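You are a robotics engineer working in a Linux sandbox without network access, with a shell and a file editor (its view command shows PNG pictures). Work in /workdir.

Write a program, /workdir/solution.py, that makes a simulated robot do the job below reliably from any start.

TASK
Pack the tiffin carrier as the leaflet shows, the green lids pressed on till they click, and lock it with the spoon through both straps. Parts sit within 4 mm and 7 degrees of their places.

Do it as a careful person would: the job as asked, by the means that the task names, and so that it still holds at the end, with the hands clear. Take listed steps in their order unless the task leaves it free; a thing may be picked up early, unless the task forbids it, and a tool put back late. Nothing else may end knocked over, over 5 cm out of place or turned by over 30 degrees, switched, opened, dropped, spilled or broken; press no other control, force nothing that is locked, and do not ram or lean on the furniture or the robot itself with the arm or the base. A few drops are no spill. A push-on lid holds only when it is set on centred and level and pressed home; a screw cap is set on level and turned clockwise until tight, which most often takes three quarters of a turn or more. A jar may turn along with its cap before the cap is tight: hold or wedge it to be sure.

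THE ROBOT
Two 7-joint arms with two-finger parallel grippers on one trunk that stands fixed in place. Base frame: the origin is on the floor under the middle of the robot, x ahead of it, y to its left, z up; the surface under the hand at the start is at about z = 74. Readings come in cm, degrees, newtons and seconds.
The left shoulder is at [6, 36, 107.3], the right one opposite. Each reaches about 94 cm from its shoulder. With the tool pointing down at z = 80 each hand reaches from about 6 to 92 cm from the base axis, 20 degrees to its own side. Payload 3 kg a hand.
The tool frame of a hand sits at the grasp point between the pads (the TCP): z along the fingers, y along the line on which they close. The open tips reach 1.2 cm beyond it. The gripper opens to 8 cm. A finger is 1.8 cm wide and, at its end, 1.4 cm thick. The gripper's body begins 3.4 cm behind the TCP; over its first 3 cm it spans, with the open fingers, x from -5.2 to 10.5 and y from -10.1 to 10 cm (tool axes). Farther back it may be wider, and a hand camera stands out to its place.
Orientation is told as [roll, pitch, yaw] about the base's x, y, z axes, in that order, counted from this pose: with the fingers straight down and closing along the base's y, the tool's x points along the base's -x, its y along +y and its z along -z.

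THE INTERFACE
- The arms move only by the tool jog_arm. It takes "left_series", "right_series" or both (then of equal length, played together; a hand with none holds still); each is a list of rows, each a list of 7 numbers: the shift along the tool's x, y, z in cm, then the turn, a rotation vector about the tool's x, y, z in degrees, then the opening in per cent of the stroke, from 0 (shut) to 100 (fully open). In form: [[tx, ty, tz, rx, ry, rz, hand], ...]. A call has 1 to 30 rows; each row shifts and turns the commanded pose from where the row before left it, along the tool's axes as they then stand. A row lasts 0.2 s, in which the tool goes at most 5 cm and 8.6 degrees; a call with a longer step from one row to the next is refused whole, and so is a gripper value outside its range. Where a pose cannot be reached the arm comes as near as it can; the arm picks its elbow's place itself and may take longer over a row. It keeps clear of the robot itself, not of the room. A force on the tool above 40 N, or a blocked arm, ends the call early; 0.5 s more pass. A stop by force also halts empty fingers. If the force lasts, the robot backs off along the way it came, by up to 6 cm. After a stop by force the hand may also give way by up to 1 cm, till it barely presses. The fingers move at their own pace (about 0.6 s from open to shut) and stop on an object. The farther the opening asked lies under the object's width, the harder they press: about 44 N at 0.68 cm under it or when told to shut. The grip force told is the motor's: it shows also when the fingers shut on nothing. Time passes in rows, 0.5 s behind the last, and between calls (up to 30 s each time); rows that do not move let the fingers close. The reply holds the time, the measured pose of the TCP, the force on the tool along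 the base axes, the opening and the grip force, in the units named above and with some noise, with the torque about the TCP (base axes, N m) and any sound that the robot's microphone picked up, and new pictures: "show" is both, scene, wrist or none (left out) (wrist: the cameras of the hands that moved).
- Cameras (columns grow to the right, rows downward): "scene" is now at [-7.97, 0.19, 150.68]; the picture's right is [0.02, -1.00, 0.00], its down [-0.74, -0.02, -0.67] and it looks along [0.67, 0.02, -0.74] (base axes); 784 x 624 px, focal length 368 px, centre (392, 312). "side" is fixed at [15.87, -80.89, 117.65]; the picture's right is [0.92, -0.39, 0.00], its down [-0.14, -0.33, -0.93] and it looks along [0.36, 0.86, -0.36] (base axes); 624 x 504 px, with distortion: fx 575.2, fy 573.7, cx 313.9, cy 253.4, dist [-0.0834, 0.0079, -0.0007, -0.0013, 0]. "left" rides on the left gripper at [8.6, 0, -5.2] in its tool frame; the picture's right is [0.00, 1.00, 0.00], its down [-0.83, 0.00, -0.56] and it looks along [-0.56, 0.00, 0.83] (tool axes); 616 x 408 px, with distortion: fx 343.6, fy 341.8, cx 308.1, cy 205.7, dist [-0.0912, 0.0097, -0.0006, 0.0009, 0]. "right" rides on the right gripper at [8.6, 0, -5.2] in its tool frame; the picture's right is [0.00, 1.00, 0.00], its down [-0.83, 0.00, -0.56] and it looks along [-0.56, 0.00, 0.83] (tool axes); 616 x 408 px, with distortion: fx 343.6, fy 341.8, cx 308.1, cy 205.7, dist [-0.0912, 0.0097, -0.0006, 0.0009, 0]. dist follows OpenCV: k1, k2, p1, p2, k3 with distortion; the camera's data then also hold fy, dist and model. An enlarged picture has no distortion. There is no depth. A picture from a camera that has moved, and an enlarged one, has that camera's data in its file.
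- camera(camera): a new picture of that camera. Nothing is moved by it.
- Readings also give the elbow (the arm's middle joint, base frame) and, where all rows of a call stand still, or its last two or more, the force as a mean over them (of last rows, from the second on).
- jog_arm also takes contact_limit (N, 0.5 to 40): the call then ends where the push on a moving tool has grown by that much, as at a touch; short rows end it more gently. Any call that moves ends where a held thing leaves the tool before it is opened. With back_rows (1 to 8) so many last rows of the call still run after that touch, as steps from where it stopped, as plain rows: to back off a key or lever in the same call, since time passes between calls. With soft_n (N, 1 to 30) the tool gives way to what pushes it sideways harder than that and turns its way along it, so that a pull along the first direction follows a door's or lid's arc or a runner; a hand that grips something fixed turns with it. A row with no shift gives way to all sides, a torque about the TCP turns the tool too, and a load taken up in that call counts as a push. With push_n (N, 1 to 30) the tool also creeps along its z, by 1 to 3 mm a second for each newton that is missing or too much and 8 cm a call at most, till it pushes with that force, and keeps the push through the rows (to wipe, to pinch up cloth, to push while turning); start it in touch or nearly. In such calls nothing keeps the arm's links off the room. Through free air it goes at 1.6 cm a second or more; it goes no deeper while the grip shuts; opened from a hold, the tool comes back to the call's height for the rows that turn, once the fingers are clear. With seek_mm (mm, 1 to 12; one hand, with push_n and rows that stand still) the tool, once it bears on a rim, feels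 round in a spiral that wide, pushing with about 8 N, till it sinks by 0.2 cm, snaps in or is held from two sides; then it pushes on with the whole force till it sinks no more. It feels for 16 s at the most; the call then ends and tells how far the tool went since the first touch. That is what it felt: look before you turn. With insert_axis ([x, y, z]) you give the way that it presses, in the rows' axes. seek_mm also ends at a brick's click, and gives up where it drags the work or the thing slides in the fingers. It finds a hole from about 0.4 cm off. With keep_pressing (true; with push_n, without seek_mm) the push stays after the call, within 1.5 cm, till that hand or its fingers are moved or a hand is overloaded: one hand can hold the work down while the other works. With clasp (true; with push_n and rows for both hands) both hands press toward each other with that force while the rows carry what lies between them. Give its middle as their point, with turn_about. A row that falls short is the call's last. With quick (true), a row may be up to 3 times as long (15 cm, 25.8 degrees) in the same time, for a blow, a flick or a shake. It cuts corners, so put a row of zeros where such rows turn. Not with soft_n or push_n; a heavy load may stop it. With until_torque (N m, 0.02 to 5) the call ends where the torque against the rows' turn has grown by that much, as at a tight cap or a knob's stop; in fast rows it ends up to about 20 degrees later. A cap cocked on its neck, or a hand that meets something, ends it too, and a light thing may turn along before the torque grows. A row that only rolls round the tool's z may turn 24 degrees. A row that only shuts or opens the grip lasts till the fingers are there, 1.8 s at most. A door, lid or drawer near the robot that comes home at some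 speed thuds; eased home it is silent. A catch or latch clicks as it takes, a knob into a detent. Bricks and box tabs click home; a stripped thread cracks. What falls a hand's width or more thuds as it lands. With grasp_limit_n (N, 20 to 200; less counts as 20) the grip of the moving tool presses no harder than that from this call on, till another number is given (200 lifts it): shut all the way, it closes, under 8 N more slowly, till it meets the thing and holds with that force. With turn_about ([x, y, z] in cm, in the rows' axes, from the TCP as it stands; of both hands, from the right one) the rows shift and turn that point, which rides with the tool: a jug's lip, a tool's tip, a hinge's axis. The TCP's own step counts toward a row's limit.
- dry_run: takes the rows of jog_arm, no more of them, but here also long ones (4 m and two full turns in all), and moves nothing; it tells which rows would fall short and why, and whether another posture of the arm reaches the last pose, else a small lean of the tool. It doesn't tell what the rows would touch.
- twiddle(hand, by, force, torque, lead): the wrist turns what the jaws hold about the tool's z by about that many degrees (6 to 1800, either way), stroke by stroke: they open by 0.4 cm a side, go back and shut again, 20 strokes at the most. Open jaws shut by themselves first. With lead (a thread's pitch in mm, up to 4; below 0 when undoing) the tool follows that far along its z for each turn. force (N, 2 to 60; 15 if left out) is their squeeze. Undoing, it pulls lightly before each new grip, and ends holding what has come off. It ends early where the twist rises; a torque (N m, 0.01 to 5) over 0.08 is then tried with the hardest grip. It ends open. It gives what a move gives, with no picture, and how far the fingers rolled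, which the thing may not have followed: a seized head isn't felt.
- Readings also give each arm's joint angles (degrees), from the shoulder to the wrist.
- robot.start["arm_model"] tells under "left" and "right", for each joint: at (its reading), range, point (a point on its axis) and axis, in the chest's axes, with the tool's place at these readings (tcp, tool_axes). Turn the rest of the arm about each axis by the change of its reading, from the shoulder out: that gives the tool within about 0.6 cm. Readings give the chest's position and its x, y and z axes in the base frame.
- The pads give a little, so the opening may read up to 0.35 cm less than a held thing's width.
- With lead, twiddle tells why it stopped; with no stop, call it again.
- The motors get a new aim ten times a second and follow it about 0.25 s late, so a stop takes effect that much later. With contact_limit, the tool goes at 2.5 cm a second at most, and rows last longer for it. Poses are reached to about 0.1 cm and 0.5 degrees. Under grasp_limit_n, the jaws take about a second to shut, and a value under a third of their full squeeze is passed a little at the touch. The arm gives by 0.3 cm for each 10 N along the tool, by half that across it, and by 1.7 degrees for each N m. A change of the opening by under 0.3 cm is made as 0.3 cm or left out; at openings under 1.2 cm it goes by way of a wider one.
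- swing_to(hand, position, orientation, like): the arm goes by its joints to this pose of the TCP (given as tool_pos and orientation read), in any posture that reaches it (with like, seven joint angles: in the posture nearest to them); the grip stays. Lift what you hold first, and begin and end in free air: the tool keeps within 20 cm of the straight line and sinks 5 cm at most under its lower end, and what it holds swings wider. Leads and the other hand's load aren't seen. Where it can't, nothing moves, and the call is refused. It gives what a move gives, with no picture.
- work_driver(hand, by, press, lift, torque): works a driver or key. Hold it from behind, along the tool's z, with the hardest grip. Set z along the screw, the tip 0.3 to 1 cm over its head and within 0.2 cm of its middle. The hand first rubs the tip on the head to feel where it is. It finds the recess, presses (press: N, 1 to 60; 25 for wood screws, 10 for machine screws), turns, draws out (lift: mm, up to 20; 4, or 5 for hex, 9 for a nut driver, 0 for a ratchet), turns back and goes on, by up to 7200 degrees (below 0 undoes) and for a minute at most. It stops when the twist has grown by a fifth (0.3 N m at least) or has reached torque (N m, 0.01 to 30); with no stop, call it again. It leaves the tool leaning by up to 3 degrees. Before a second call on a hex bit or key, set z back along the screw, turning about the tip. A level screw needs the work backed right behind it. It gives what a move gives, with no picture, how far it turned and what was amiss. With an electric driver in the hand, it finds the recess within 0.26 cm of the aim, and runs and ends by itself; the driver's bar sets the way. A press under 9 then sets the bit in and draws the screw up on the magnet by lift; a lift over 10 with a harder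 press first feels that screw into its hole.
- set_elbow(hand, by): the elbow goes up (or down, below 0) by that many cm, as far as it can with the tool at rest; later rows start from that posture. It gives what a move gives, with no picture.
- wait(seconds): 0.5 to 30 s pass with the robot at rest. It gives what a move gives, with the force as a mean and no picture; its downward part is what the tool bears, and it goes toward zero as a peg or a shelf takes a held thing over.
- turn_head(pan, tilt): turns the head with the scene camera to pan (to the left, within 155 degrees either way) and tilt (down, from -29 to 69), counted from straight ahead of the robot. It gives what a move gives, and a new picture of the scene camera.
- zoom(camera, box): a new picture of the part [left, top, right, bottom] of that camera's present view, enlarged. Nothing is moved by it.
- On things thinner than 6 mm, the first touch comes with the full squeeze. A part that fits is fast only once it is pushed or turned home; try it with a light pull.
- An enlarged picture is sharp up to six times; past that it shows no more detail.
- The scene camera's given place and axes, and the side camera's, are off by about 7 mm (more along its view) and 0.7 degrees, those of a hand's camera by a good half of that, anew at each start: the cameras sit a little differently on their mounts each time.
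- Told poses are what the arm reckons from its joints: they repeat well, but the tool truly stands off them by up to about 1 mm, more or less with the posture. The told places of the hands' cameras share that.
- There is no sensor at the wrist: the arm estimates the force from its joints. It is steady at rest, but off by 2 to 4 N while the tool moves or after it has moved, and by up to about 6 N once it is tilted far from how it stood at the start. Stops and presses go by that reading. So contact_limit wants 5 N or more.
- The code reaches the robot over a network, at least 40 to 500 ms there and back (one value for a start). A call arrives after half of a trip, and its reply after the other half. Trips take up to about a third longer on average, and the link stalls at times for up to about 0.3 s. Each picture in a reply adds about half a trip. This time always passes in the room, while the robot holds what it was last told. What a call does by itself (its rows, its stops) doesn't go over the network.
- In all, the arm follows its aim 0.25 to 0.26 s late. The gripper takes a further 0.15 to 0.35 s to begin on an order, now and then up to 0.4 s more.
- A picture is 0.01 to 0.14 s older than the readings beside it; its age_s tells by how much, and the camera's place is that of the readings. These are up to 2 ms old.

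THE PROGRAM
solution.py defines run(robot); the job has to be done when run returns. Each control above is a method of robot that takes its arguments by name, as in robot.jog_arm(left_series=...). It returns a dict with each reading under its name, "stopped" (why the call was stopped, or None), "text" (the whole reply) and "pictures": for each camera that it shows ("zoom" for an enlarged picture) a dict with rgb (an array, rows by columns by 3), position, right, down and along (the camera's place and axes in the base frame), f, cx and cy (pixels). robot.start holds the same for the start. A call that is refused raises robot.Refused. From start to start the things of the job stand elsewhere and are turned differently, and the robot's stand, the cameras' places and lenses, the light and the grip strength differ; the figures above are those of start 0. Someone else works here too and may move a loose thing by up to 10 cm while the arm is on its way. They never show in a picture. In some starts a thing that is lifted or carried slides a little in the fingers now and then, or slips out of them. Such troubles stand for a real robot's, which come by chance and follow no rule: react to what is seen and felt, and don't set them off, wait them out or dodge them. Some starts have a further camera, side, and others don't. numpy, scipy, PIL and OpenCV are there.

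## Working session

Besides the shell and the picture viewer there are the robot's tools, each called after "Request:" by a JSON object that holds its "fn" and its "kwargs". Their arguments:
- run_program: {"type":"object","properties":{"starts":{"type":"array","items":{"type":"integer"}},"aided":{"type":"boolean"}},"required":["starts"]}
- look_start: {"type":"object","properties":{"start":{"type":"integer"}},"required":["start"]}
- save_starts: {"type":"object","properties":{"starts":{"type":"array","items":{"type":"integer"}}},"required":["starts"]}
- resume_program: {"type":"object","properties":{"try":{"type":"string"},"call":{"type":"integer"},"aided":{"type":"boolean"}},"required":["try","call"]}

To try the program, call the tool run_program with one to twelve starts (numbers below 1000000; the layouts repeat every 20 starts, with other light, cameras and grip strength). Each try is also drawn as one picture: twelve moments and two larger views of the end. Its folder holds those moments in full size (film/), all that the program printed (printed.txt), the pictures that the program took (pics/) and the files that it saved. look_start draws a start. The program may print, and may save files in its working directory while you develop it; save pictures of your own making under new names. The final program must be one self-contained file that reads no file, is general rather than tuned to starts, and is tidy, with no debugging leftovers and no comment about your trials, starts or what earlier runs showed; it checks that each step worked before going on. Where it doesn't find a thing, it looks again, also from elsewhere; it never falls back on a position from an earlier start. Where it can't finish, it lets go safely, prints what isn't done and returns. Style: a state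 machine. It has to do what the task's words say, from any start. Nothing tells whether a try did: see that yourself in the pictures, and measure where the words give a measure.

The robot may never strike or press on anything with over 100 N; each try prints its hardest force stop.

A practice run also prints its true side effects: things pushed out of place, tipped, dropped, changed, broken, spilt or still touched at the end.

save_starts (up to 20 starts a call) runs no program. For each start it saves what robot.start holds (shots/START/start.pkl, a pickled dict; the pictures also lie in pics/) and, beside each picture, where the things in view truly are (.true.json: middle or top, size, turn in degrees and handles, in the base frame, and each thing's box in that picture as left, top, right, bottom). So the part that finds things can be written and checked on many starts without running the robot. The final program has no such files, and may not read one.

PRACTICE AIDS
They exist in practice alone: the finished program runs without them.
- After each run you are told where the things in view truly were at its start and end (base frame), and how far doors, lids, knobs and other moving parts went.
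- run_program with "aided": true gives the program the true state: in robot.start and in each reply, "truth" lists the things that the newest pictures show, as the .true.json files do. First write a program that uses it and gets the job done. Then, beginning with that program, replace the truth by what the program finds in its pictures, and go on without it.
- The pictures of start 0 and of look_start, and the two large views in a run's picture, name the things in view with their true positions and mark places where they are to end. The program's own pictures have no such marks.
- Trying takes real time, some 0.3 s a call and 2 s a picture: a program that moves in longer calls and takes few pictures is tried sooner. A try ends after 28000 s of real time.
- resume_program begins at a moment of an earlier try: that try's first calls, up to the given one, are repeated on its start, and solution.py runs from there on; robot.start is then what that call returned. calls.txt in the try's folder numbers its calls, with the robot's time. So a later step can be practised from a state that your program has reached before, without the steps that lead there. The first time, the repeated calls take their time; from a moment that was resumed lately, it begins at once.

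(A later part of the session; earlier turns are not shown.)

```bash
cd /workdir && ls -la . src dev && cat src/p0_base.py src/p1_shapes.py
```

```text
.:
total 48
drwxr-xr-x  9 agent agent 4096 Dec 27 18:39 .
drwxr-xr-x 22 root  root  4096 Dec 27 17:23 ..
drwxr-xr-x  3 agent agent 4096 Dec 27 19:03 dev
drwxr-xr-x  2 agent agent 4096 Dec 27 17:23 pics
drwxr-xr-x 26 agent agent 4096 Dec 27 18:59 runs
drwxr-xr-x 22 agent agent 4096 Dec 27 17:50 shots
-rw-r--r--  1 agent agent 8635 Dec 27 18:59 solution.py
drwxr-xr-x  2 agent agent 4096 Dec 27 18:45 src
drwxr-xr-x  3 agent agent 4096 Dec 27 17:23 start0
drwxr-xr-x  2 agent agent 4096 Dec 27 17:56 view

dev:
total 80
drwxr-xr-x 3 agent agent 4096 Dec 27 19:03 .
drwxr-xr-x 9 agent agent 4096 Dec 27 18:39 ..
drwxr-xr-x 2 agent agent 4096 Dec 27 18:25 __pycache__
-rw-r--r-- 1 agent agent 2230 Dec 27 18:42 collect1.py
-rw-r--r-- 1 agent agent 2712 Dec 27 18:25 ex.py
-rw-r--r-- 1 agent agent 1040 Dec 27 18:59 exp2.py
-rw-r--r-- 1 agent agent 2109 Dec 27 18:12 geo.py
-rw-r--r-- 1 agent agent 4402 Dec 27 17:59 lib.py
-rw-r--r-- 1 agent agent  958 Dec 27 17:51 mont.py
-rw-r--r-- 1 agent agent 1069 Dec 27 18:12 search1.py
-rw-r--r-- 1 agent agent 1253 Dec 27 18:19 search2.py
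-rw-r--r-- 1 agent agent 1286 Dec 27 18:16 search3.py
-rw-r--r-- 1 agent agent 1179 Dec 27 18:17 search4.py
-rw-r--r-- 1 agent agent  996 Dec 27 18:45 t1.py
-rw-r--r-- 1 agent agent 4797 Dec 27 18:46 t2.py
-rw-r--r-- 1 agent agent 1476 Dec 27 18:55 t3.py
-rw-r--r-- 1 agent agent 1476 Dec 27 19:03 t4.py
-rw-r--r-- 1 agent agent 1945 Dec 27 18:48 vis.py

src:
total 52
drwxr-xr-x 2 agent agent  4096 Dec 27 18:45 .
drwxr-xr-x 9 agent agent  4096 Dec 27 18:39 ..
-rw-r--r-- 1 agent agent  2407 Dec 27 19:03 p0_base.py
-rw-r--r-- 1 agent agent 13724 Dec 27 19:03 p1_shapes.py
-rw-r--r-- 1 agent agent 15647 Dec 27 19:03 p2_vision.py
-rw-r--r-- 1 agent agent  8084 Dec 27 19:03 p3_arm.py
"""Packs the tiffin carrier in the leaflet's order and locks it with the spoon.

Lengths are in cm and angles in degrees. A pose is a 4x4 matrix. A thing's own
frame has its origin under its middle, z up and x along its straps, ears or shaft.
"""
import itertools

import cv2
import numpy as np
from scipy.spatial import ConvexHull
from scipy.spatial.transform import Rotation

TABLE = 74.0
TRAY_FLOOR = TABLE + 0.4


# ---------------------------------------------------------------- geometry

def shift(x=0.0, y=0.0, z=0.0):
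    pose = np.eye(4)
    pose[:3, 3] = x, y, z
    return pose


def turn(x=0.0, y=0.0, z=0.0):
    """The pose of a rotation vector."""
    pose = np.eye(4)
    pose[:3, :3] = cv2.Rodrigues(np.radians([x, y, z]).astype(float))[0]
    return pose


def turn_of(pose):
    return Rotation.from_matrix(pose[:3, :3]).as_rotvec(degrees=True)


def inverse(pose):
    return np.linalg.inv(pose)


def apply(pose, points):
    return np.asarray(points, float) @ pose[:3, :3].T + pose[:3, 3]


def unit(vectors):
    return vectors / (np.linalg.norm(vectors, axis=-1, keepdims=True) + 1e-12)


def wrap(angle):
    return (angle + 180.0) % 360.0 - 180.0


def yaw_of(pose):
    """The part of a pose's rotation that is about the vertical."""
    return np.degrees(np.arctan2(pose[1, 0] - pose[0, 1], pose[0, 0] + pose[1, 1]))


def tilt_of(pose):
    return np.degrees(np.arccos(np.clip(pose[2, 2], -1.0, 1.0)))


def upright(position, yaw=0.0):
    return shift(*position) @ turn(z=yaw)


def gap(a, b):
    """The horizontal distance between two poses."""
    return float(np.linalg.norm(a[:2, 3] - b[:2, 3]))


DOWN = np.diag([-1.0, 1.0, -1.0, 1.0])


def hand_pose(position, yaw=0.0, lean=0.0, roll=0.0):
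    """Fingers down and camera towards yaw; lean raises the camera's side."""
    return upright(position, yaw) @ turn(x=roll) @ turn(y=lean) @ DOWN


LENS = np.array([[0.0, -0.8275, -0.5615, 8.6], [1.0, 0.0, 0.0, 0.0],
                 [0.0, -0.5615, 0.8275, -5.2], [0.0, 0.0, 0.0, 1.0]])


def look_pose(target, distance, heading, slope):
    """The hand pose whose camera faces heading and looks down on target by slope."""
    pose = hand_pose((0, 0, 0), heading, slope - 55.84)
    pose[:3, 3] = np.asarray(target) - apply(pose @ LENS, (0, 0, distance))
    return pose


def raised(pose, z):
    """The pose at another height."""
    return shift(z=z - pose[2, 3]) @ pose


# ---------------------------------------------------------------- the parts' shapes

def circle(radius, z, x=0.0, count=48):
    angles = (np.arange(count) + 0.5) * 2 * np.pi / count
    return np.c_[x + radius * np.cos(angles), radius * np.sin(angles), np.full(count, z)]


def barrel(*profile):
    """The corners of a solid of revolution, from (radius, z) pairs."""
    return np.vstack([circle(radius, z) for radius, z in profile])


def box(xs, ys, zs):
    return np.array(list(itertools.product(xs, ys, zs)), float)


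def oblong(xs, ys, z):
    return np.array([(xs[i], ys[j], z) for i, j in ((0, 0), (1, 0), (1, 1), (0, 1))], float)


def both_ends(*point_sets):
    return [np.array(points) * (s, s, 1) for points in point_sets for s in (1, -1)]


def along(loop, step):
    """Evenly spread points on a closed loop of corners, and the loop's direction at each."""
    loop = np.asarray(loop, float)
    sides = np.roll(loop, -1, axis=0) - loop
    lengths = np.linalg.norm(sides, axis=1)
    ends = np.cumsum(lengths)
    count = max(int(ends[-1] / step), 8)
    marks = (np.arange(count) + 0.5) * ends[-1] / count
    side = np.searchsorted(ends, marks)
    left = ((ends[side] - marks) / lengths[side])[:, None]
    return loop[side] + (1 - left) * sides[side], unit(sides[side])


def planes(corners):
    return np.unique(ConvexHull(corners).equations.round(5), axis=0)


def fence(loop):
    """Points on the wall that hangs down from a level loop."""
    top = along(loop, 0.35)[0]
    return np.vstack([top - (0, 0, drop) for drop in np.arange(0.0, top[0, 2], 0.7)])


def pillar(corners):
    """Points on the upright prism around a convex solid."""
    loop = corners[ConvexHull(corners[:, :2]).vertices]
    loop[:, 2] = corners[:, 2].max()
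    middle = loop.mean(axis=0)
    tops = [along(middle + part * (loop - middle), 0.9)[0] for part in (0.25, 0.5, 0.75)]
    return np.vstack([fence(loop), *tops])


def disc(colour, radius, z):
    inside = np.vstack([circle(0.75 * radius, z, count=12), circle(0.45 * radius, z, count=6)])
    return colour, inside, circle(radius + 1.0, z, count=16)


class Shape:
    """What a part looks like and the room that it takes.

    loops: sharp edges. outlined: convex solids whose silhouette shows. solids: other convex
    solids. tube: (radius, height) of an open wall. blob: a colour, points that have it and
    points around that don't. spots: further (colour, points) pairs.
    period: the turn after which it looks the same, 0 if it is round.
    """

    def __init__(self, loops=(), outlined=(), solids=(), tube=None, blob=None, spots=(), period=0,
                 room=None):
        self.loops, self.outlined, self.tube = loops, outlined, tube
        self.blob, self.spots, self.period = blob, spots, period
        solids = [*outlined, *solids]
        self.hulls = [planes(corners) for corners in solids]
        if room is None:
            room = [pillar(corners) for corners in solids]
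            if tube:
                room += [fence(circle(tube[0] - wall, tube[1])) for wall in (0.0, 0.22)]
        self.take_room(room)

    def take_room(self, clouds):
        self.room = np.vstack(clouds)
        self.middle = (self.room.min(axis=0) + self.room.max(axis=0)) / 2
        self.radius = np.linalg.norm(self.room - self.middle, axis=1).max()

    def edges(self, eye, step):
        """Points and directions of the edges as seen from eye, all in the part's frame."""
        loops = list(self.loops)
        for corners in self.outlined:
            ahead = unit(corners.mean(axis=0) - eye)
            across = np.linalg.svd(ahead[None])[2][1:]
            flat = (corners - eye) @ across.T / ((corners - eye) @ ahead)[:, None]
            loops.append(corners[cv2.convexHull(np.float32(flat), returnPoints=False)[:, 0]])
        points, directions = zip(*(along(loop, step) for loop in loops))
        return np.vstack(points), np.vstack(directions)

    def hides(self, points, eye):
        """Which of the points it hides from eye, all in the part's frame."""
        rays = unit(eye - points)
        starts = points + 0.2 * rays
        hidden = np.zeros(len(points), bool)
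        ahead = np.maximum(((self.middle - starts) * rays).sum(axis=1), 0.0)[:, None]
        near = np.linalg.norm(starts + ahead * rays - self.middle, axis=1) < self.radius
        if not near.any():
            return hidden
        starts, rays = starts[near], rays[near]
        for hull in self.hulls:
            outside = starts @ hull[:, :3].T + hull[:, 3] + 0.02
            rate = rays @ hull[:, :3].T + 1e-9
            enter = np.where(rate < 0, -outside / rate, 0.0).max(axis=1)
            leave = np.where(rate > 0, -outside / rate, 1e9).min(axis=1)
            hidden[near] |= leave > np.maximum(enter, 0.0)
        if self.tube:
            a = (rays[:, :2] ** 2).sum(axis=1) + 1e-9
            b = (starts[:, :2] * rays[:, :2]).sum(axis=1)
            root = b * b - a * ((starts[:, :2] ** 2).sum(axis=1) - (self.tube[0] - 0.1) ** 2)
            for sign in (-1, 1):
                way = (-b + sign * np.sqrt(np.abs(root))) / a
                z = starts[:, 2] + way * rays[:, 2]
                hidden[near] |= (root > 0) & (way > 0) & (z > 0) & (z < self.tube[1] + 0.05)
        return hidden


STRAP = 5.85
SHOULDER = 16.8
STRAP_TOP = 18.7
HOLE = (17.1, 17.73)
SEAT = 2.55
BAR = 4.95


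def frame_shape():
    thick = (STRAP - 0.15, STRAP + 0.15)
    strap = np.vstack([box(thick, (-1.175, 1.175), (1.0, 16.55)),
                       box(thick, (-1.05, 1.05), (SHOULDER,))])
    tongue = np.vstack([box(thick, (-0.875, 0.875), (SHOULDER, 18.05)),
                        box((STRAP - 0.1, STRAP + 0.1), (-0.5, 0.5), (STRAP_TOP,))])
    holes = [oblong((-0.53, 0.53), HOLE, x)[:, (2, 0, 1)] for x in thick]
    tip = oblong((STRAP - 0.1, STRAP + 0.1), (-0.5, 0.5), STRAP_TOP)
    return Shape(loops=[circle(5.55, 0.95), *both_ends(tip, *holes)],
                 outlined=both_ends(strap, tongue), tube=(5.55, 0.9), period=180,
                 blob=disc("steel", 5.55, 0.9),
                 room=[fence(circle(5.55, 0.95)),
                       *map(fence, both_ends(tip, oblong(thick, (-0.875, 0.875), 18.05),
                                             oblong(thick, (-1.175, 1.175), SHOULDER)))])


def tin_shape(filling):
    tops = [oblong((5.35, 6.67), ys, 4.6) for ys in ((1.31, 1.66), (-1.66, -1.31))]
    ears = [np.vstack([top, top - (0, 0, 2.0)]) for top in tops]
    loops = [circle(5.5, 5.2), circle(5.3, 5.2), *both_ends(*tops)]
    if filling == "steel":
        loops += both_ends(circle(2.22, 1.1, SEAT), circle(2.46, 1.1, SEAT))
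    return Shape(loops=loops, solids=[*both_ends(*ears), barrel((5.3, 0.0), (5.3, 0.55))],
                 tube=(5.5, 5.2), period=180, blob=disc(filling, 5.5, 5.2))


def handle_shape():
    bar = barrel((0.5, -4.0), (0.76, -3.75), (0.76, 3.75), (0.5, 4.0))[:, (2, 0, 1)] + (0, 0, BAR)
    return Shape(loops=[oblong((-6.9, 6.9), (-1.6, 1.6), 0.3),
                        *both_ends(oblong((STRAP - 0.25, STRAP + 0.25), (-0.97, 0.97), 0.3))],
                 outlined=[bar], solids=[box((-6.9, 6.9), (-1.6, 1.6), (0.0, 0.3))], period=180,
                 blob=("black", circle(0.3, BAR, count=6), circle(2.0, BAR, count=16)),
                 spots=[("black", box((-3, -1.5, 1.5, 3), (0,), (BAR,)))])


SPOON_TIP = np.array([17.3, 0.0, 0.6])


def spoon_shape():
    """Its origin is under the bowl, and its x points to the tip."""
    side = np.array([(2.15, 0.4, 0.72), (SPOON_TIP[0] - 0.8, 0.4, 0.72), (SPOON_TIP[0], 0.2, 0.72)])
    shaft = np.vstack([side, side[::-1] * (1, -1, 1)])
    bowl = barrel((1.0, 0.73), (0.7, 0.3), (0.25, 0.0)) * (2.18, 1.57, 1)
    return Shape(loops=[shaft], outlined=[bowl], solids=[np.vstack([shaft, shaft - (0, 0, 0.25)])],
                 period=360, blob=disc("steel", 1.9, 0.7),
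                 spots=[("steel", box((4, 7, 10, 13, 16), (0,), (0.7,)))])


RESTS = shift(7.7, -11.5, 1.3) @ turn(z=180)


def tray_shape(length, rests=()):
    def rim(inset, z):
        corner = circle(1.8 - inset, z, count=24)
        return corner + np.sign(corner) * (length / 2 - 1.8, 14.2, 0)

    return Shape(outlined=[np.vstack([rim(0.0, 1.4), rim(0.0, 1.0), rim(0.5, 0.0)])], period=180,
                 blob=("red", along(rim(1.2, 0.6), 3.0)[0], along(rim(-1.5, 0.6), 3.0)[0]),
                 room=[fence(rim(0.0, 1.4)), fence(rim(0.6, 1.4)),
                       *(fence(oblong((x - 0.25, x + 0.25), (-13.3, -9.7), 1.8)) for x in rests)])


def leaflet_shape():
    front = np.array([(-21, -9.65, 0), (21, -9.65, 0), (21, 4.4, 26.5), (-21, 4.4, 26.5)], float)
    levels = [oblong((-21, 21), (14.05 * part - 9.65, 9.65), 26.5 * part)
              for part in np.linspace(0, 1, 24)]
    marks = np.linspace(-19.5, 19.5, 14)
    return Shape(loops=[front], solids=[np.vstack([front, front[:2] * (1, -1, 1)])], period=360,
                 blob=("paper", box(marks, (-8.8,), (1.6,)),
                       np.vstack([box(marks, (-12,), (0,)), box((-23, 23), (-9, -8, -7), (2,))])),
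                 room=[along(level, 1.0)[0] for level in levels])


SHAPES = {
    "leaflet": leaflet_shape(),
    "tin tray": tray_shape(33.0),
    "lunch tray": tray_shape(31.0, rests=(4.6, -5.9)),
    "frame": frame_shape(),
    "rice tin": tin_shape("yellow"),
    "empty tin": tin_shape("steel"),
    "inner plate": Shape(loops=[circle(4.95, 0.3)],
                         solids=[barrel((4.95, 0), (4.95, 0.3)), barrel((0.83, 0.3), (0.83, 1.6))],
                         blob=disc("steel", 4.95, 0.3), spots=[("steel", circle(0.3, 1.2, count=4))]),
    "tiffin lid": Shape(loops=[circle(5.55, 0.85)],
                        outlined=[barrel((1.14, 1.1), (1.14, 2.4), (1.0, 2.55))],
                        solids=[barrel((5.55, 0), (5.55, 0.85))],
                        blob=disc("steel", 5.55, 0.9), spots=[("black", circle(0.5, 1.8, count=4))]),
    "chutney pot": Shape(loops=[circle(2.0, 2.6), circle(1.87, 2.6)],
                         solids=[barrel((2.0, 0), (2.0, 2.6))],
                         blob=disc("lime", 1.9, 2.6)),
    "green lid": Shape(outlined=[barrel((2.29, 0), (2.29, 1.1))],
                       blob=disc("green", 2.3, 0.8)),
    "idli": Shape(outlined=[barrel((1.2, 0), (1.92, 0.4), (2.25, 1.15), (1.9, 1.8), (1.0, 2.2))],
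                  blob=disc("white", 2.25, 1.4)),
    "handle": handle_shape(),
    "spoon": spoon_shape(),
}
FIXTURES = ("leaflet", "lunch tray", "tin tray")


class Thing:
    def __init__(self, name, pose, shape=None):
        self.name, self.pose = name, pose
        self.shape = shape or SHAPES[name]

    def at(self, pose):
        return Thing(self.name, pose, self.shape)

    @property
    def room(self):
        return apply(self.pose, self.shape.room)

    def hides(self, points, eye):
        back = inverse(self.pose)
        return self.shape.hides(apply(back, points), apply(back, eye))


class Stack(Shape):
    """The frame and what is packed in it, as one shape; the parts' poses are in its frame."""

    def __init__(self, parts):
        self.parts, self.spots, self.period = parts, (), 360
        self.take_room([part.room for part in parts])
        top = [part for part in parts if part.shape.radius > 5 and part.name != "handle"][-1]
        colour, inside, around = top.shape.blob
        self.blob = colour, apply(top.pose, inside), apply(top.pose, around)

    def edges(self, eye, step):
        points, directions = [], []
        for part in self.parts:
            own = part.shape.edges(apply(inverse(part.pose), eye), step)
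            points.append(apply(part.pose, own[0]))
            directions.append(own[1] @ part.pose[:3, :3].T)
        return np.vstack(points), np.vstack(directions)

    def hides(self, points, eye):
        return np.any([part.hides(points, eye) for part in self.parts], axis=0)


# ---------------------------------------------------------------- the hand's shape

def prism(*levels):
    """A convex solid in the tool's frame, from (distance behind the TCP, xs, ys) levels."""
    return np.vstack([box(xs, ys, (-back,)) for back, xs, ys in levels])


def slab(outline, half_width):
    return np.vstack([box((x,), (-half_width, half_width), (-back,)) for x, back in outline])


def solid_shape(solids):
    return Shape(solids=solids, room=solids)


PALM = solid_shape([
    prism((3.4, (-2.0, 2.0), (-10.3, 10.2)), (8.5, (-3.16, 3.16), (-10.4, 10.2)),
          (12.6, (-3.16, 3.16), (-10.4, 10.2))),
    box((-5.25, -2.8), (-1.75, 1.75), (-4.4, -8.2)),
    slab([(8.0, 6.83), (8.4, 7.77), (3.2, 9.77), (2.8, 8.83)], 0.5),
    slab([(11.1, 6.8), (9.3, 8.15), (7.55, 6.2), (9.4, 4.8)], 1.35),
    np.vstack([circle(4.5, -10.9, count=16), circle(4.5, -26.0, count=16)]),
    box((-4.3, 4.3), (-10.0, 0.0), (-10.9, -15.5))])
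FINGER = solid_shape([
    box((-0.9, 0.9), (0.0, 1.4), (1.2, -0.6)),
    prism((0.6, (-0.9, 0.9), (0.8, 1.4)), (2.3, (-1.05, 1.05), (1.2, 2.56)),
          (3.4, (-1.05, 1.05), (1.2, 2.58)))])


def fingers(hand, width):
    return [Thing("finger", hand @ turn(z=side) @ shift(y=width / 2), FINGER) for side in (0, 180)]


def clearance(hand, width, points, enough=3.0):
    """How far the hand stays from the points."""
    points = points[np.linalg.norm(points - apply(hand, (0, 0, -8)), axis=1) < 17 + enough]
    least = enough
    for part in (Thing("palm", hand, PALM), *fingers(hand, width)):
        local = apply(inverse(part.pose), points)
        local = local[np.linalg.norm(local - part.shape.middle, axis=1) < part.shape.radius + enough]
        for hull in part.shape.hulls:
            least = (local @ hull[:, :3].T + hull[:, 3]).max(axis=1).min(initial=least)
    return least
```

```bash
cd /workdir && cat src/p2_vision.py
```

```text
# ---------------------------------------------------------------- seeing

# Bounds of log(red / green), log(blue / green) and brightness in a white-balanced picture.
COLOURS = {
    "steel": ((-0.16, 0.16), (-0.2, 0.2), (0.3, 9.0)),
    "white": ((-0.08, 0.2), (-0.32, 0.08), (0.45, 9.0)),
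    "black": ((-0.25, 0.25), (-0.3, 0.3), (-1.0, 0.36)),
    "paper": ((-0.16, 0.22), (-0.32, 0.16), (0.2, 9.0)),
    "red": ((0.2, 9.0), (-0.17, 0.25), (-1.0, 0.6)),
    "yellow": ((0.0, 0.32), (-9.0, -0.4), (0.25, 9.0)),
    "lime": ((-0.5, -0.03), (-9.0, -0.35), (0.12, 9.0)),
    "green": ((-9.0, -0.3), (-1.2, -0.12), (0.12, 9.0)),
}
DIRECTIONS = 12


class Camera:
    """A pinhole camera: its told pose, the correction of its mount and what is in its way."""

    def __init__(self, told, mount, hiders=(), focal=340.0, size=(616, 408)):
        self.told, self.mount, self.hiders = told, mount, hiders
        self.focal, self.centre = focal, np.array(size) / 2

    @property
    def pose(self):
        return self.told @ self.mount

    def project(self, points):
        """Pixels and depths of points."""
        local = apply(inverse(self.pose), points)
        depth = np.maximum(local[..., 2], 0.5)
        return local[..., :2] * (self.focal / depth[..., None]) + self.centre, depth

    def edges(self, thing, others, spacing=3.0):
        """The thing's edges that nothing hides: points, pixels, normals and pixels per cm."""
        eye = self.pose[:3, 3]
        distance = np.linalg.norm(apply(thing.pose, thing.shape.middle) - eye)
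        points, directions = thing.shape.edges(apply(inverse(thing.pose), eye),
                                               spacing * distance / self.focal)
        points, directions = apply(thing.pose, points), directions @ thing.pose[:3, :3].T
        seen = np.linalg.norm(np.cross(directions, unit(points - eye)), axis=1) > 0.2
        for hider in (thing, *others, *self.hiders):
            seen[seen] = ~hider.hides(points[seen], eye)
        points, directions = points[seen], directions[seen]
        pixels, depth = self.project(points)
        normals = unit(self.project(points + 0.01 * directions)[0] - pixels)[:, ::-1] * (1, -1)
        slant = -(normals * (pixels - self.centre)).sum(axis=1) / self.focal
        rates = np.c_[normals, slant] @ self.pose[:3, :3].T * (self.focal / depth)[:, None]
        return points, pixels, normals, rates

    def share(self, thing, others):
        """How much of the thing's edges it would see, of those that face it."""
        pixels = self.edges(thing, others, 9.0)[1]
        whole = Camera(self.told, self.mount, (), self.focal).edges(thing, (), 9.0)[1]
        return (np.abs(pixels - self.centre) < self.centre).all(axis=1).sum() / (len(whole) + 1)


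class View(Camera):
    """A picture without distortion, with its edges and colours."""

    def __init__(self, picture, mount, hiders=()):
        told = shift(*picture["position"])
        axes = np.array([picture["right"], picture["down"], picture["along"]], float).T
        told[:3, :3] = Rotation.from_matrix(axes).as_matrix()
        super().__init__(told, mount, hiders, picture["f"])
        self.centre = np.array([picture["cx"], picture["cy"]]) - 0.5
        image = picture["rgb"]
        valid = np.ones(image.shape[:2], np.uint8)
        if "dist" in picture:
            image, valid = self.undistort(picture, valid)
        self.valid = cv2.erode(valid, np.ones((5, 5)), borderValue=0) > 0
        self.rgb = self.balance(cv2.GaussianBlur(np.float32(image), (0, 0), 0.7))
        lab = cv2.cvtColor(np.clip(0.75 * self.rgb, 0, 1), cv2.COLOR_RGB2Lab)
        lab[..., 1:] *= 0.7
        dx, dy = (cv2.Scharr(lab, -1, *order) / 32 for order in ((1, 0), (0, 1)))
        self.tensor = np.dstack([(a * b).sum(axis=2) for a, b in ((dx, dx), (dx, dy), (dy, dy))])
        self.cache = {}

    def undistort(self, picture, valid):
        height, width = valid.shape
        size = int(width * 1.1), int(height * 1.1)
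        (cx, cy), f = self.centre, self.focal
        old = np.array([[f, 0, cx], [0, picture["fy"], cy], [0, 0, 1]])
        self.centre = np.array(size) / 2
        new = np.array([[f, 0, self.centre[0]], [0, f, self.centre[1]], [0, 0, 1]])
        maps = cv2.initUndistortRectifyMap(old, np.array(picture["dist"], float), None, new, size,
                                           cv2.CV_32FC1)
        return (cv2.remap(picture["rgb"], *maps, cv2.INTER_CUBIC, borderMode=cv2.BORDER_REPLICATE),
                cv2.remap(valid, *maps, cv2.INTER_NEAREST))

    def balance(self, image):
        """Scales the colours so that the palest things that are not burnt out come out white."""
        pixels = image[::3, ::3][self.valid[::3, ::3]]
        pixels = pixels[pixels.max(axis=1) < 245]
        pale = pixels.min(axis=1)
        return image / pixels[pale >= np.percentile(pale, 97)].mean(axis=0)

    def index(self, pixels):
        """Rows and columns of pixels; those outside land on the picture's blank border."""
        height, width = self.valid.shape
        return (np.clip(pixels[..., 1] + 0.5, 0, height - 1).astype(int),
                np.clip(pixels[..., 0] + 0.5, 0, width - 1).astype(int))

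    def colour(self, name):
        """How well each pixel has that colour, from 0 to 1."""
        if name not in self.cache:
            red, green, blue = cv2.split(cv2.blur(np.maximum(self.rgb, 0.0), (3, 3)) + 0.03)
            match = np.float32(self.valid)
            for value, (low, high) in zip((np.log(red / green), np.log(blue / green), green),
                                          COLOURS[name]):
                match *= np.clip(np.minimum(value - low, high - value) / 0.1 + 1, 0, 1)
            self.cache[name] = match
        return self.cache[name]

    @staticmethod
    def strength(tensor, normal):
        """How clear an edge across the normal is, from 0 to 1, and its contrast."""
        nx, ny = normal
        xx, xy, yy = np.moveaxis(tensor, -1, 0)
        energy = np.maximum(xx * nx * nx + 2 * xy * nx * ny + yy * ny * ny, 0.0)
        contrast = np.sqrt(energy)
        aligned = energy / (xx + yy + 0.05)
        return aligned * aligned * aligned * energy / (energy + 4.0), contrast

    def edge_maps(self, slack):
        """For each direction, the clearest edge within slack pixels."""
        if 0 not in self.cache:
            normals = np.float32(circle(1.0, 0.0, count=2 * DIRECTIONS)[:DIRECTIONS, :2])
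            self.cache[0] = [np.uint8(255 * self.strength(self.tensor, n)[0]) for n in normals]
        if slack not in self.cache:
            reach = cv2.getStructuringElement(cv2.MORPH_ELLIPSE, (2 * slack + 1,) * 2)
            self.cache[slack] = np.array([cv2.dilate(m, reach) * self.valid for m in self.cache[0]])
        return self.cache[slack]

    def peaks(self, pixels, normals, reach):
        """The picture's edges along each normal: their offsets and their clarity."""
        offsets = np.arange(-reach - 1, reach + 1.5, 1.0)
        spots = np.float32(pixels[:, None] + offsets[:, None] * normals[:, None])
        tensor = cv2.remap(self.tensor, spots, None, cv2.INTER_LINEAR)
        clarity, contrast = self.strength(tensor, normals.T[:, :, None])
        before, here, after = contrast[:, :-2], contrast[:, 1:-1], contrast[:, 2:]
        top = (here > before) & (here >= after) & self.valid[self.index(spots[:, 1:-1])]
        fine = 0.5 * (before - after) / np.where(top, before - 2 * here + after, 1.0)
        return offsets[1:-1] + top * fine, top * clarity[:, 1:-1]


class Match:
    """A thing's edges in a view, and the picture's edges near them."""

    def __init__(self, view, thing, others, reach):
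        self.view, self.thing = view, thing
        points, pixels, normals, rates = view.edges(thing, others)
        inside = view.valid[view.index(pixels)]
        self.points, self.rates = points[inside], rates[inside]
        self.count = len(self.points)
        self.offsets = self.clarity = np.zeros((0, 1))
        if self.count:
            self.offsets, self.clarity = view.peaks(pixels[inside], normals[inside], reach)

    def pull(self, moved, spread):
        """Where the nearby edges draw each point, and how surely."""
        weights = self.clarity * np.exp(-0.5 * ((self.offsets - moved[:, None]) / spread) ** 2)
        total = weights.sum(axis=1) + 1e-9
        return (weights * self.offsets).sum(axis=1) / total, np.minimum(total, 1.0)

    def slopes(self, pose):
        """Pixels across each edge per cm and per degree, along and about the pose's axes."""
        arms = np.radians(np.cross(self.points - pose[:3, 3], self.rates))
        return np.c_[self.rates @ pose[:3, :3], arms @ pose[:3, :3]]

    @property
    def quality(self):
        """The share of the edges in sight that the picture shows."""
        return self.pull(np.zeros(self.count), 1.2)[1].sum() / (self.count + 10)


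def nudge(twist):
    return shift(*twist[:3]) @ turn(*twist[3:])


def fit(sightings, freedom, others=(), mounts=(), reaches=(6, 3, 2)):
    """Moves things, and corrects camera mounts, till their edges lie on the pictures' edges.

    sightings: (view, thing) pairs. freedom: for each thing that may move, how far it is likely
    to be off along and about its own axes. mounts: (mount, freedom) pairs; a mount is changed
    in place. Returns a Match for each sighting.
    """
    loose = [thing.pose for thing in freedom] + [mount for mount, _ in mounts]
    scale = np.concatenate([*freedom.values(), *(spread for _, spread in mounts)])
    slots = {id(pose): slice(6 * i, 6 * i + 6) for i, pose in enumerate(loose)}
    things = list(dict.fromkeys([thing for _, thing in sightings] + list(others)))
    done = np.zeros(len(scale))
    for reach in (*reaches, None):
        matches = [Match(view, thing, [t for t in things if t is not thing], reach or 3)
                   for view, thing in sightings]
        if reach is None:
            return matches
        blocks = []
        for match in matches:
            block = np.zeros((match.count, len(scale)))
            if id(match.thing.pose) in slots:
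                block[:, slots[id(match.thing.pose)]] = match.slopes(match.thing.pose)
            if id(match.view.mount) in slots:
                block[:, slots[id(match.view.mount)]] = -match.slopes(match.view.pose)
            blocks.append(block * scale)
        step = np.zeros(len(scale))
        for spread in np.geomspace(max(reach / 2, 1.0), max(reach / 6, 0.8), 6):
            left, right = np.eye(len(scale)), -done.copy()
            for match, block in zip(matches, blocks):
                target, weight = match.pull(block @ step, spread)
                weighted = block.T * (weight / (1.0 + spread ** 2))
                left += weighted @ block
                right += weighted @ target
            step = np.linalg.solve(left, right)
        done += step
        for pose in loose:
            pose[:] = pose @ nudge((step * scale)[slots[id(pose)]])


def grid(xs, ys, step):
    xs, ys = np.meshgrid(*(np.arange(low, high + step / 2, step) for low, high in (xs, ys)))
    return np.c_[xs.ravel(), ys.ravel(), np.zeros(xs.size)]


def colour_score(view, colour, points, offsets=np.zeros((1, 3))):
    """The share of the points that have the colour, with them shifted by each of the offsets."""
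    pixels = view.project(points + offsets[:, None])[0]
    return view.colour(colour)[view.index(pixels)].mean(axis=1)


def blobs(view, thing, count=8):
    """Places on the thing's level where a patch of its colour and size shows, the best first."""
    colour, inside, around = thing.shape.blob
    level = thing.pose.copy()
    level[:2, 3] = 0.0
    places = grid((24, 96), (-72, 60), 0.6)
    scores = colour_score(view, colour, apply(level, inside), places)
    places, scores = places[scores > 0.4], scores[scores > 0.4]
    scores *= 1.0 - colour_score(view, colour, apply(level, around), places)
    found = []
    while len(found) < count and scores.max(initial=0.0) > 0.3:
        best = places[scores.argmax()]
        found.append(shift(*best) @ level)
        scores[np.linalg.norm(places - best, axis=1) < 3.5] = 0.0
    return found


def sweep(view, thing, others, radius, yaws=(0.0,)):
    """The pose within radius of the thing's, and turned by one of yaws, that suits the edges best."""
    step = radius / 6
    offsets = grid((-radius, radius), (-radius, radius), step)
    distance = np.linalg.norm(thing.pose[:3, 3] - view.pose[:3, 3])
    maps = view.edge_maps(int(np.clip(round(0.5 * step * view.focal / distance), 1, 6)))
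    best, pose = -1.0, thing.pose
    for yaw in yaws:
        turned = thing.at(thing.pose @ turn(z=yaw))
        points, _, normals, _ = view.edges(turned, others)
        few = slice(None, None, len(points) // 160 + 1)
        bins = np.floor(np.arctan2(normals[few, 1], normals[few, 0]) / np.pi * DIRECTIONS)
        pixels = view.project(points[few] + offsets[:, None])[0]
        scores = maps[(bins.astype(int) % DIRECTIONS, *view.index(pixels))].sum(axis=1)
        scores = scores * (1.0 - 0.05 * (offsets ** 2).sum(axis=1) / radius ** 2) / (len(bins) + 3)
        if scores.max() > best:
            best, pose = scores.max(), shift(*offsets[scores.argmax()]) @ turned.pose
    return pose


def standing(thing, slack=0.4, twist=3.0):
    """The freedom of a thing that stands on a known level."""
    return [slack, slack, 0.02, 0.02, 0.02, twist if thing.shape.period else 0.01]


def likeness(match):
    """How well a fitted thing's edges and colours show, from 0 to 1."""
    shape, pose = match.thing.shape, match.thing.pose
    colours = [colour_score(match.view, colour, apply(pose, points))[0]
               for colour, points in (shape.blob[:2], *shape.spots)]
    return match.quality * np.prod(0.4 + 0.6 * np.array(colours))


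def covers(view, other, thing):
    """Whether the patch that the thing would show is taken up by the other."""
    outline = cv2.convexHull(np.float32(view.project(other.room[::5])[0]))
    pixels = view.project(apply(thing.pose, thing.shape.blob[1]))[0]
    return np.mean([cv2.pointPolygonTest(outline, tuple(pixel), False) > 0 for pixel in pixels]) > 0.7


def refine(view, thing, others, radius=1.0, twist=3.0):
    """Lays a standing thing onto its picture near where it is thought to be."""
    yaws = np.linspace(-twist, twist, 5) if thing.shape.period else (0.0,)
    thing.pose = sweep(view, thing, others, radius, yaws)
    return fit([(view, thing)], {thing: standing(thing)}, others, reaches=(5, 3))[0]


def detect(views, thing, others):
    """Things of this one's kind that stand on its level, as (likeness, thing), the best first."""
    shape = thing.shape
    large = thing.name in FIXTURES
    found = []
    for view in views:
        for pose in blobs(view, thing):
            seed = thing.at(pose)
            if any(covers(view, other, seed) for other in others if other.name != "carrier"):
                continue
            radius = 3.0 if large or thing.name == "handle" else 1.5
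            yaws = np.arange(-24.0, 25.0, 3.0) if large else np.arange(0.0, shape.period or 1.0, 5.0)
            nearby = grid((-radius, radius), (-radius, radius), 0.5)
            for colour, points in shape.spots:
                yaws = [yaw for yaw in yaws if colour_score(
                    view, colour, apply(pose @ turn(z=yaw), points), nearby).max() > 0.55]
            if len(yaws):
                seed.pose = sweep(view, seed, others, radius, yaws)
                found.append((likeness(refine(view, seed, others, 0.8)), seed))
    return sorted(found, key=lambda pair: -pair[0])
```

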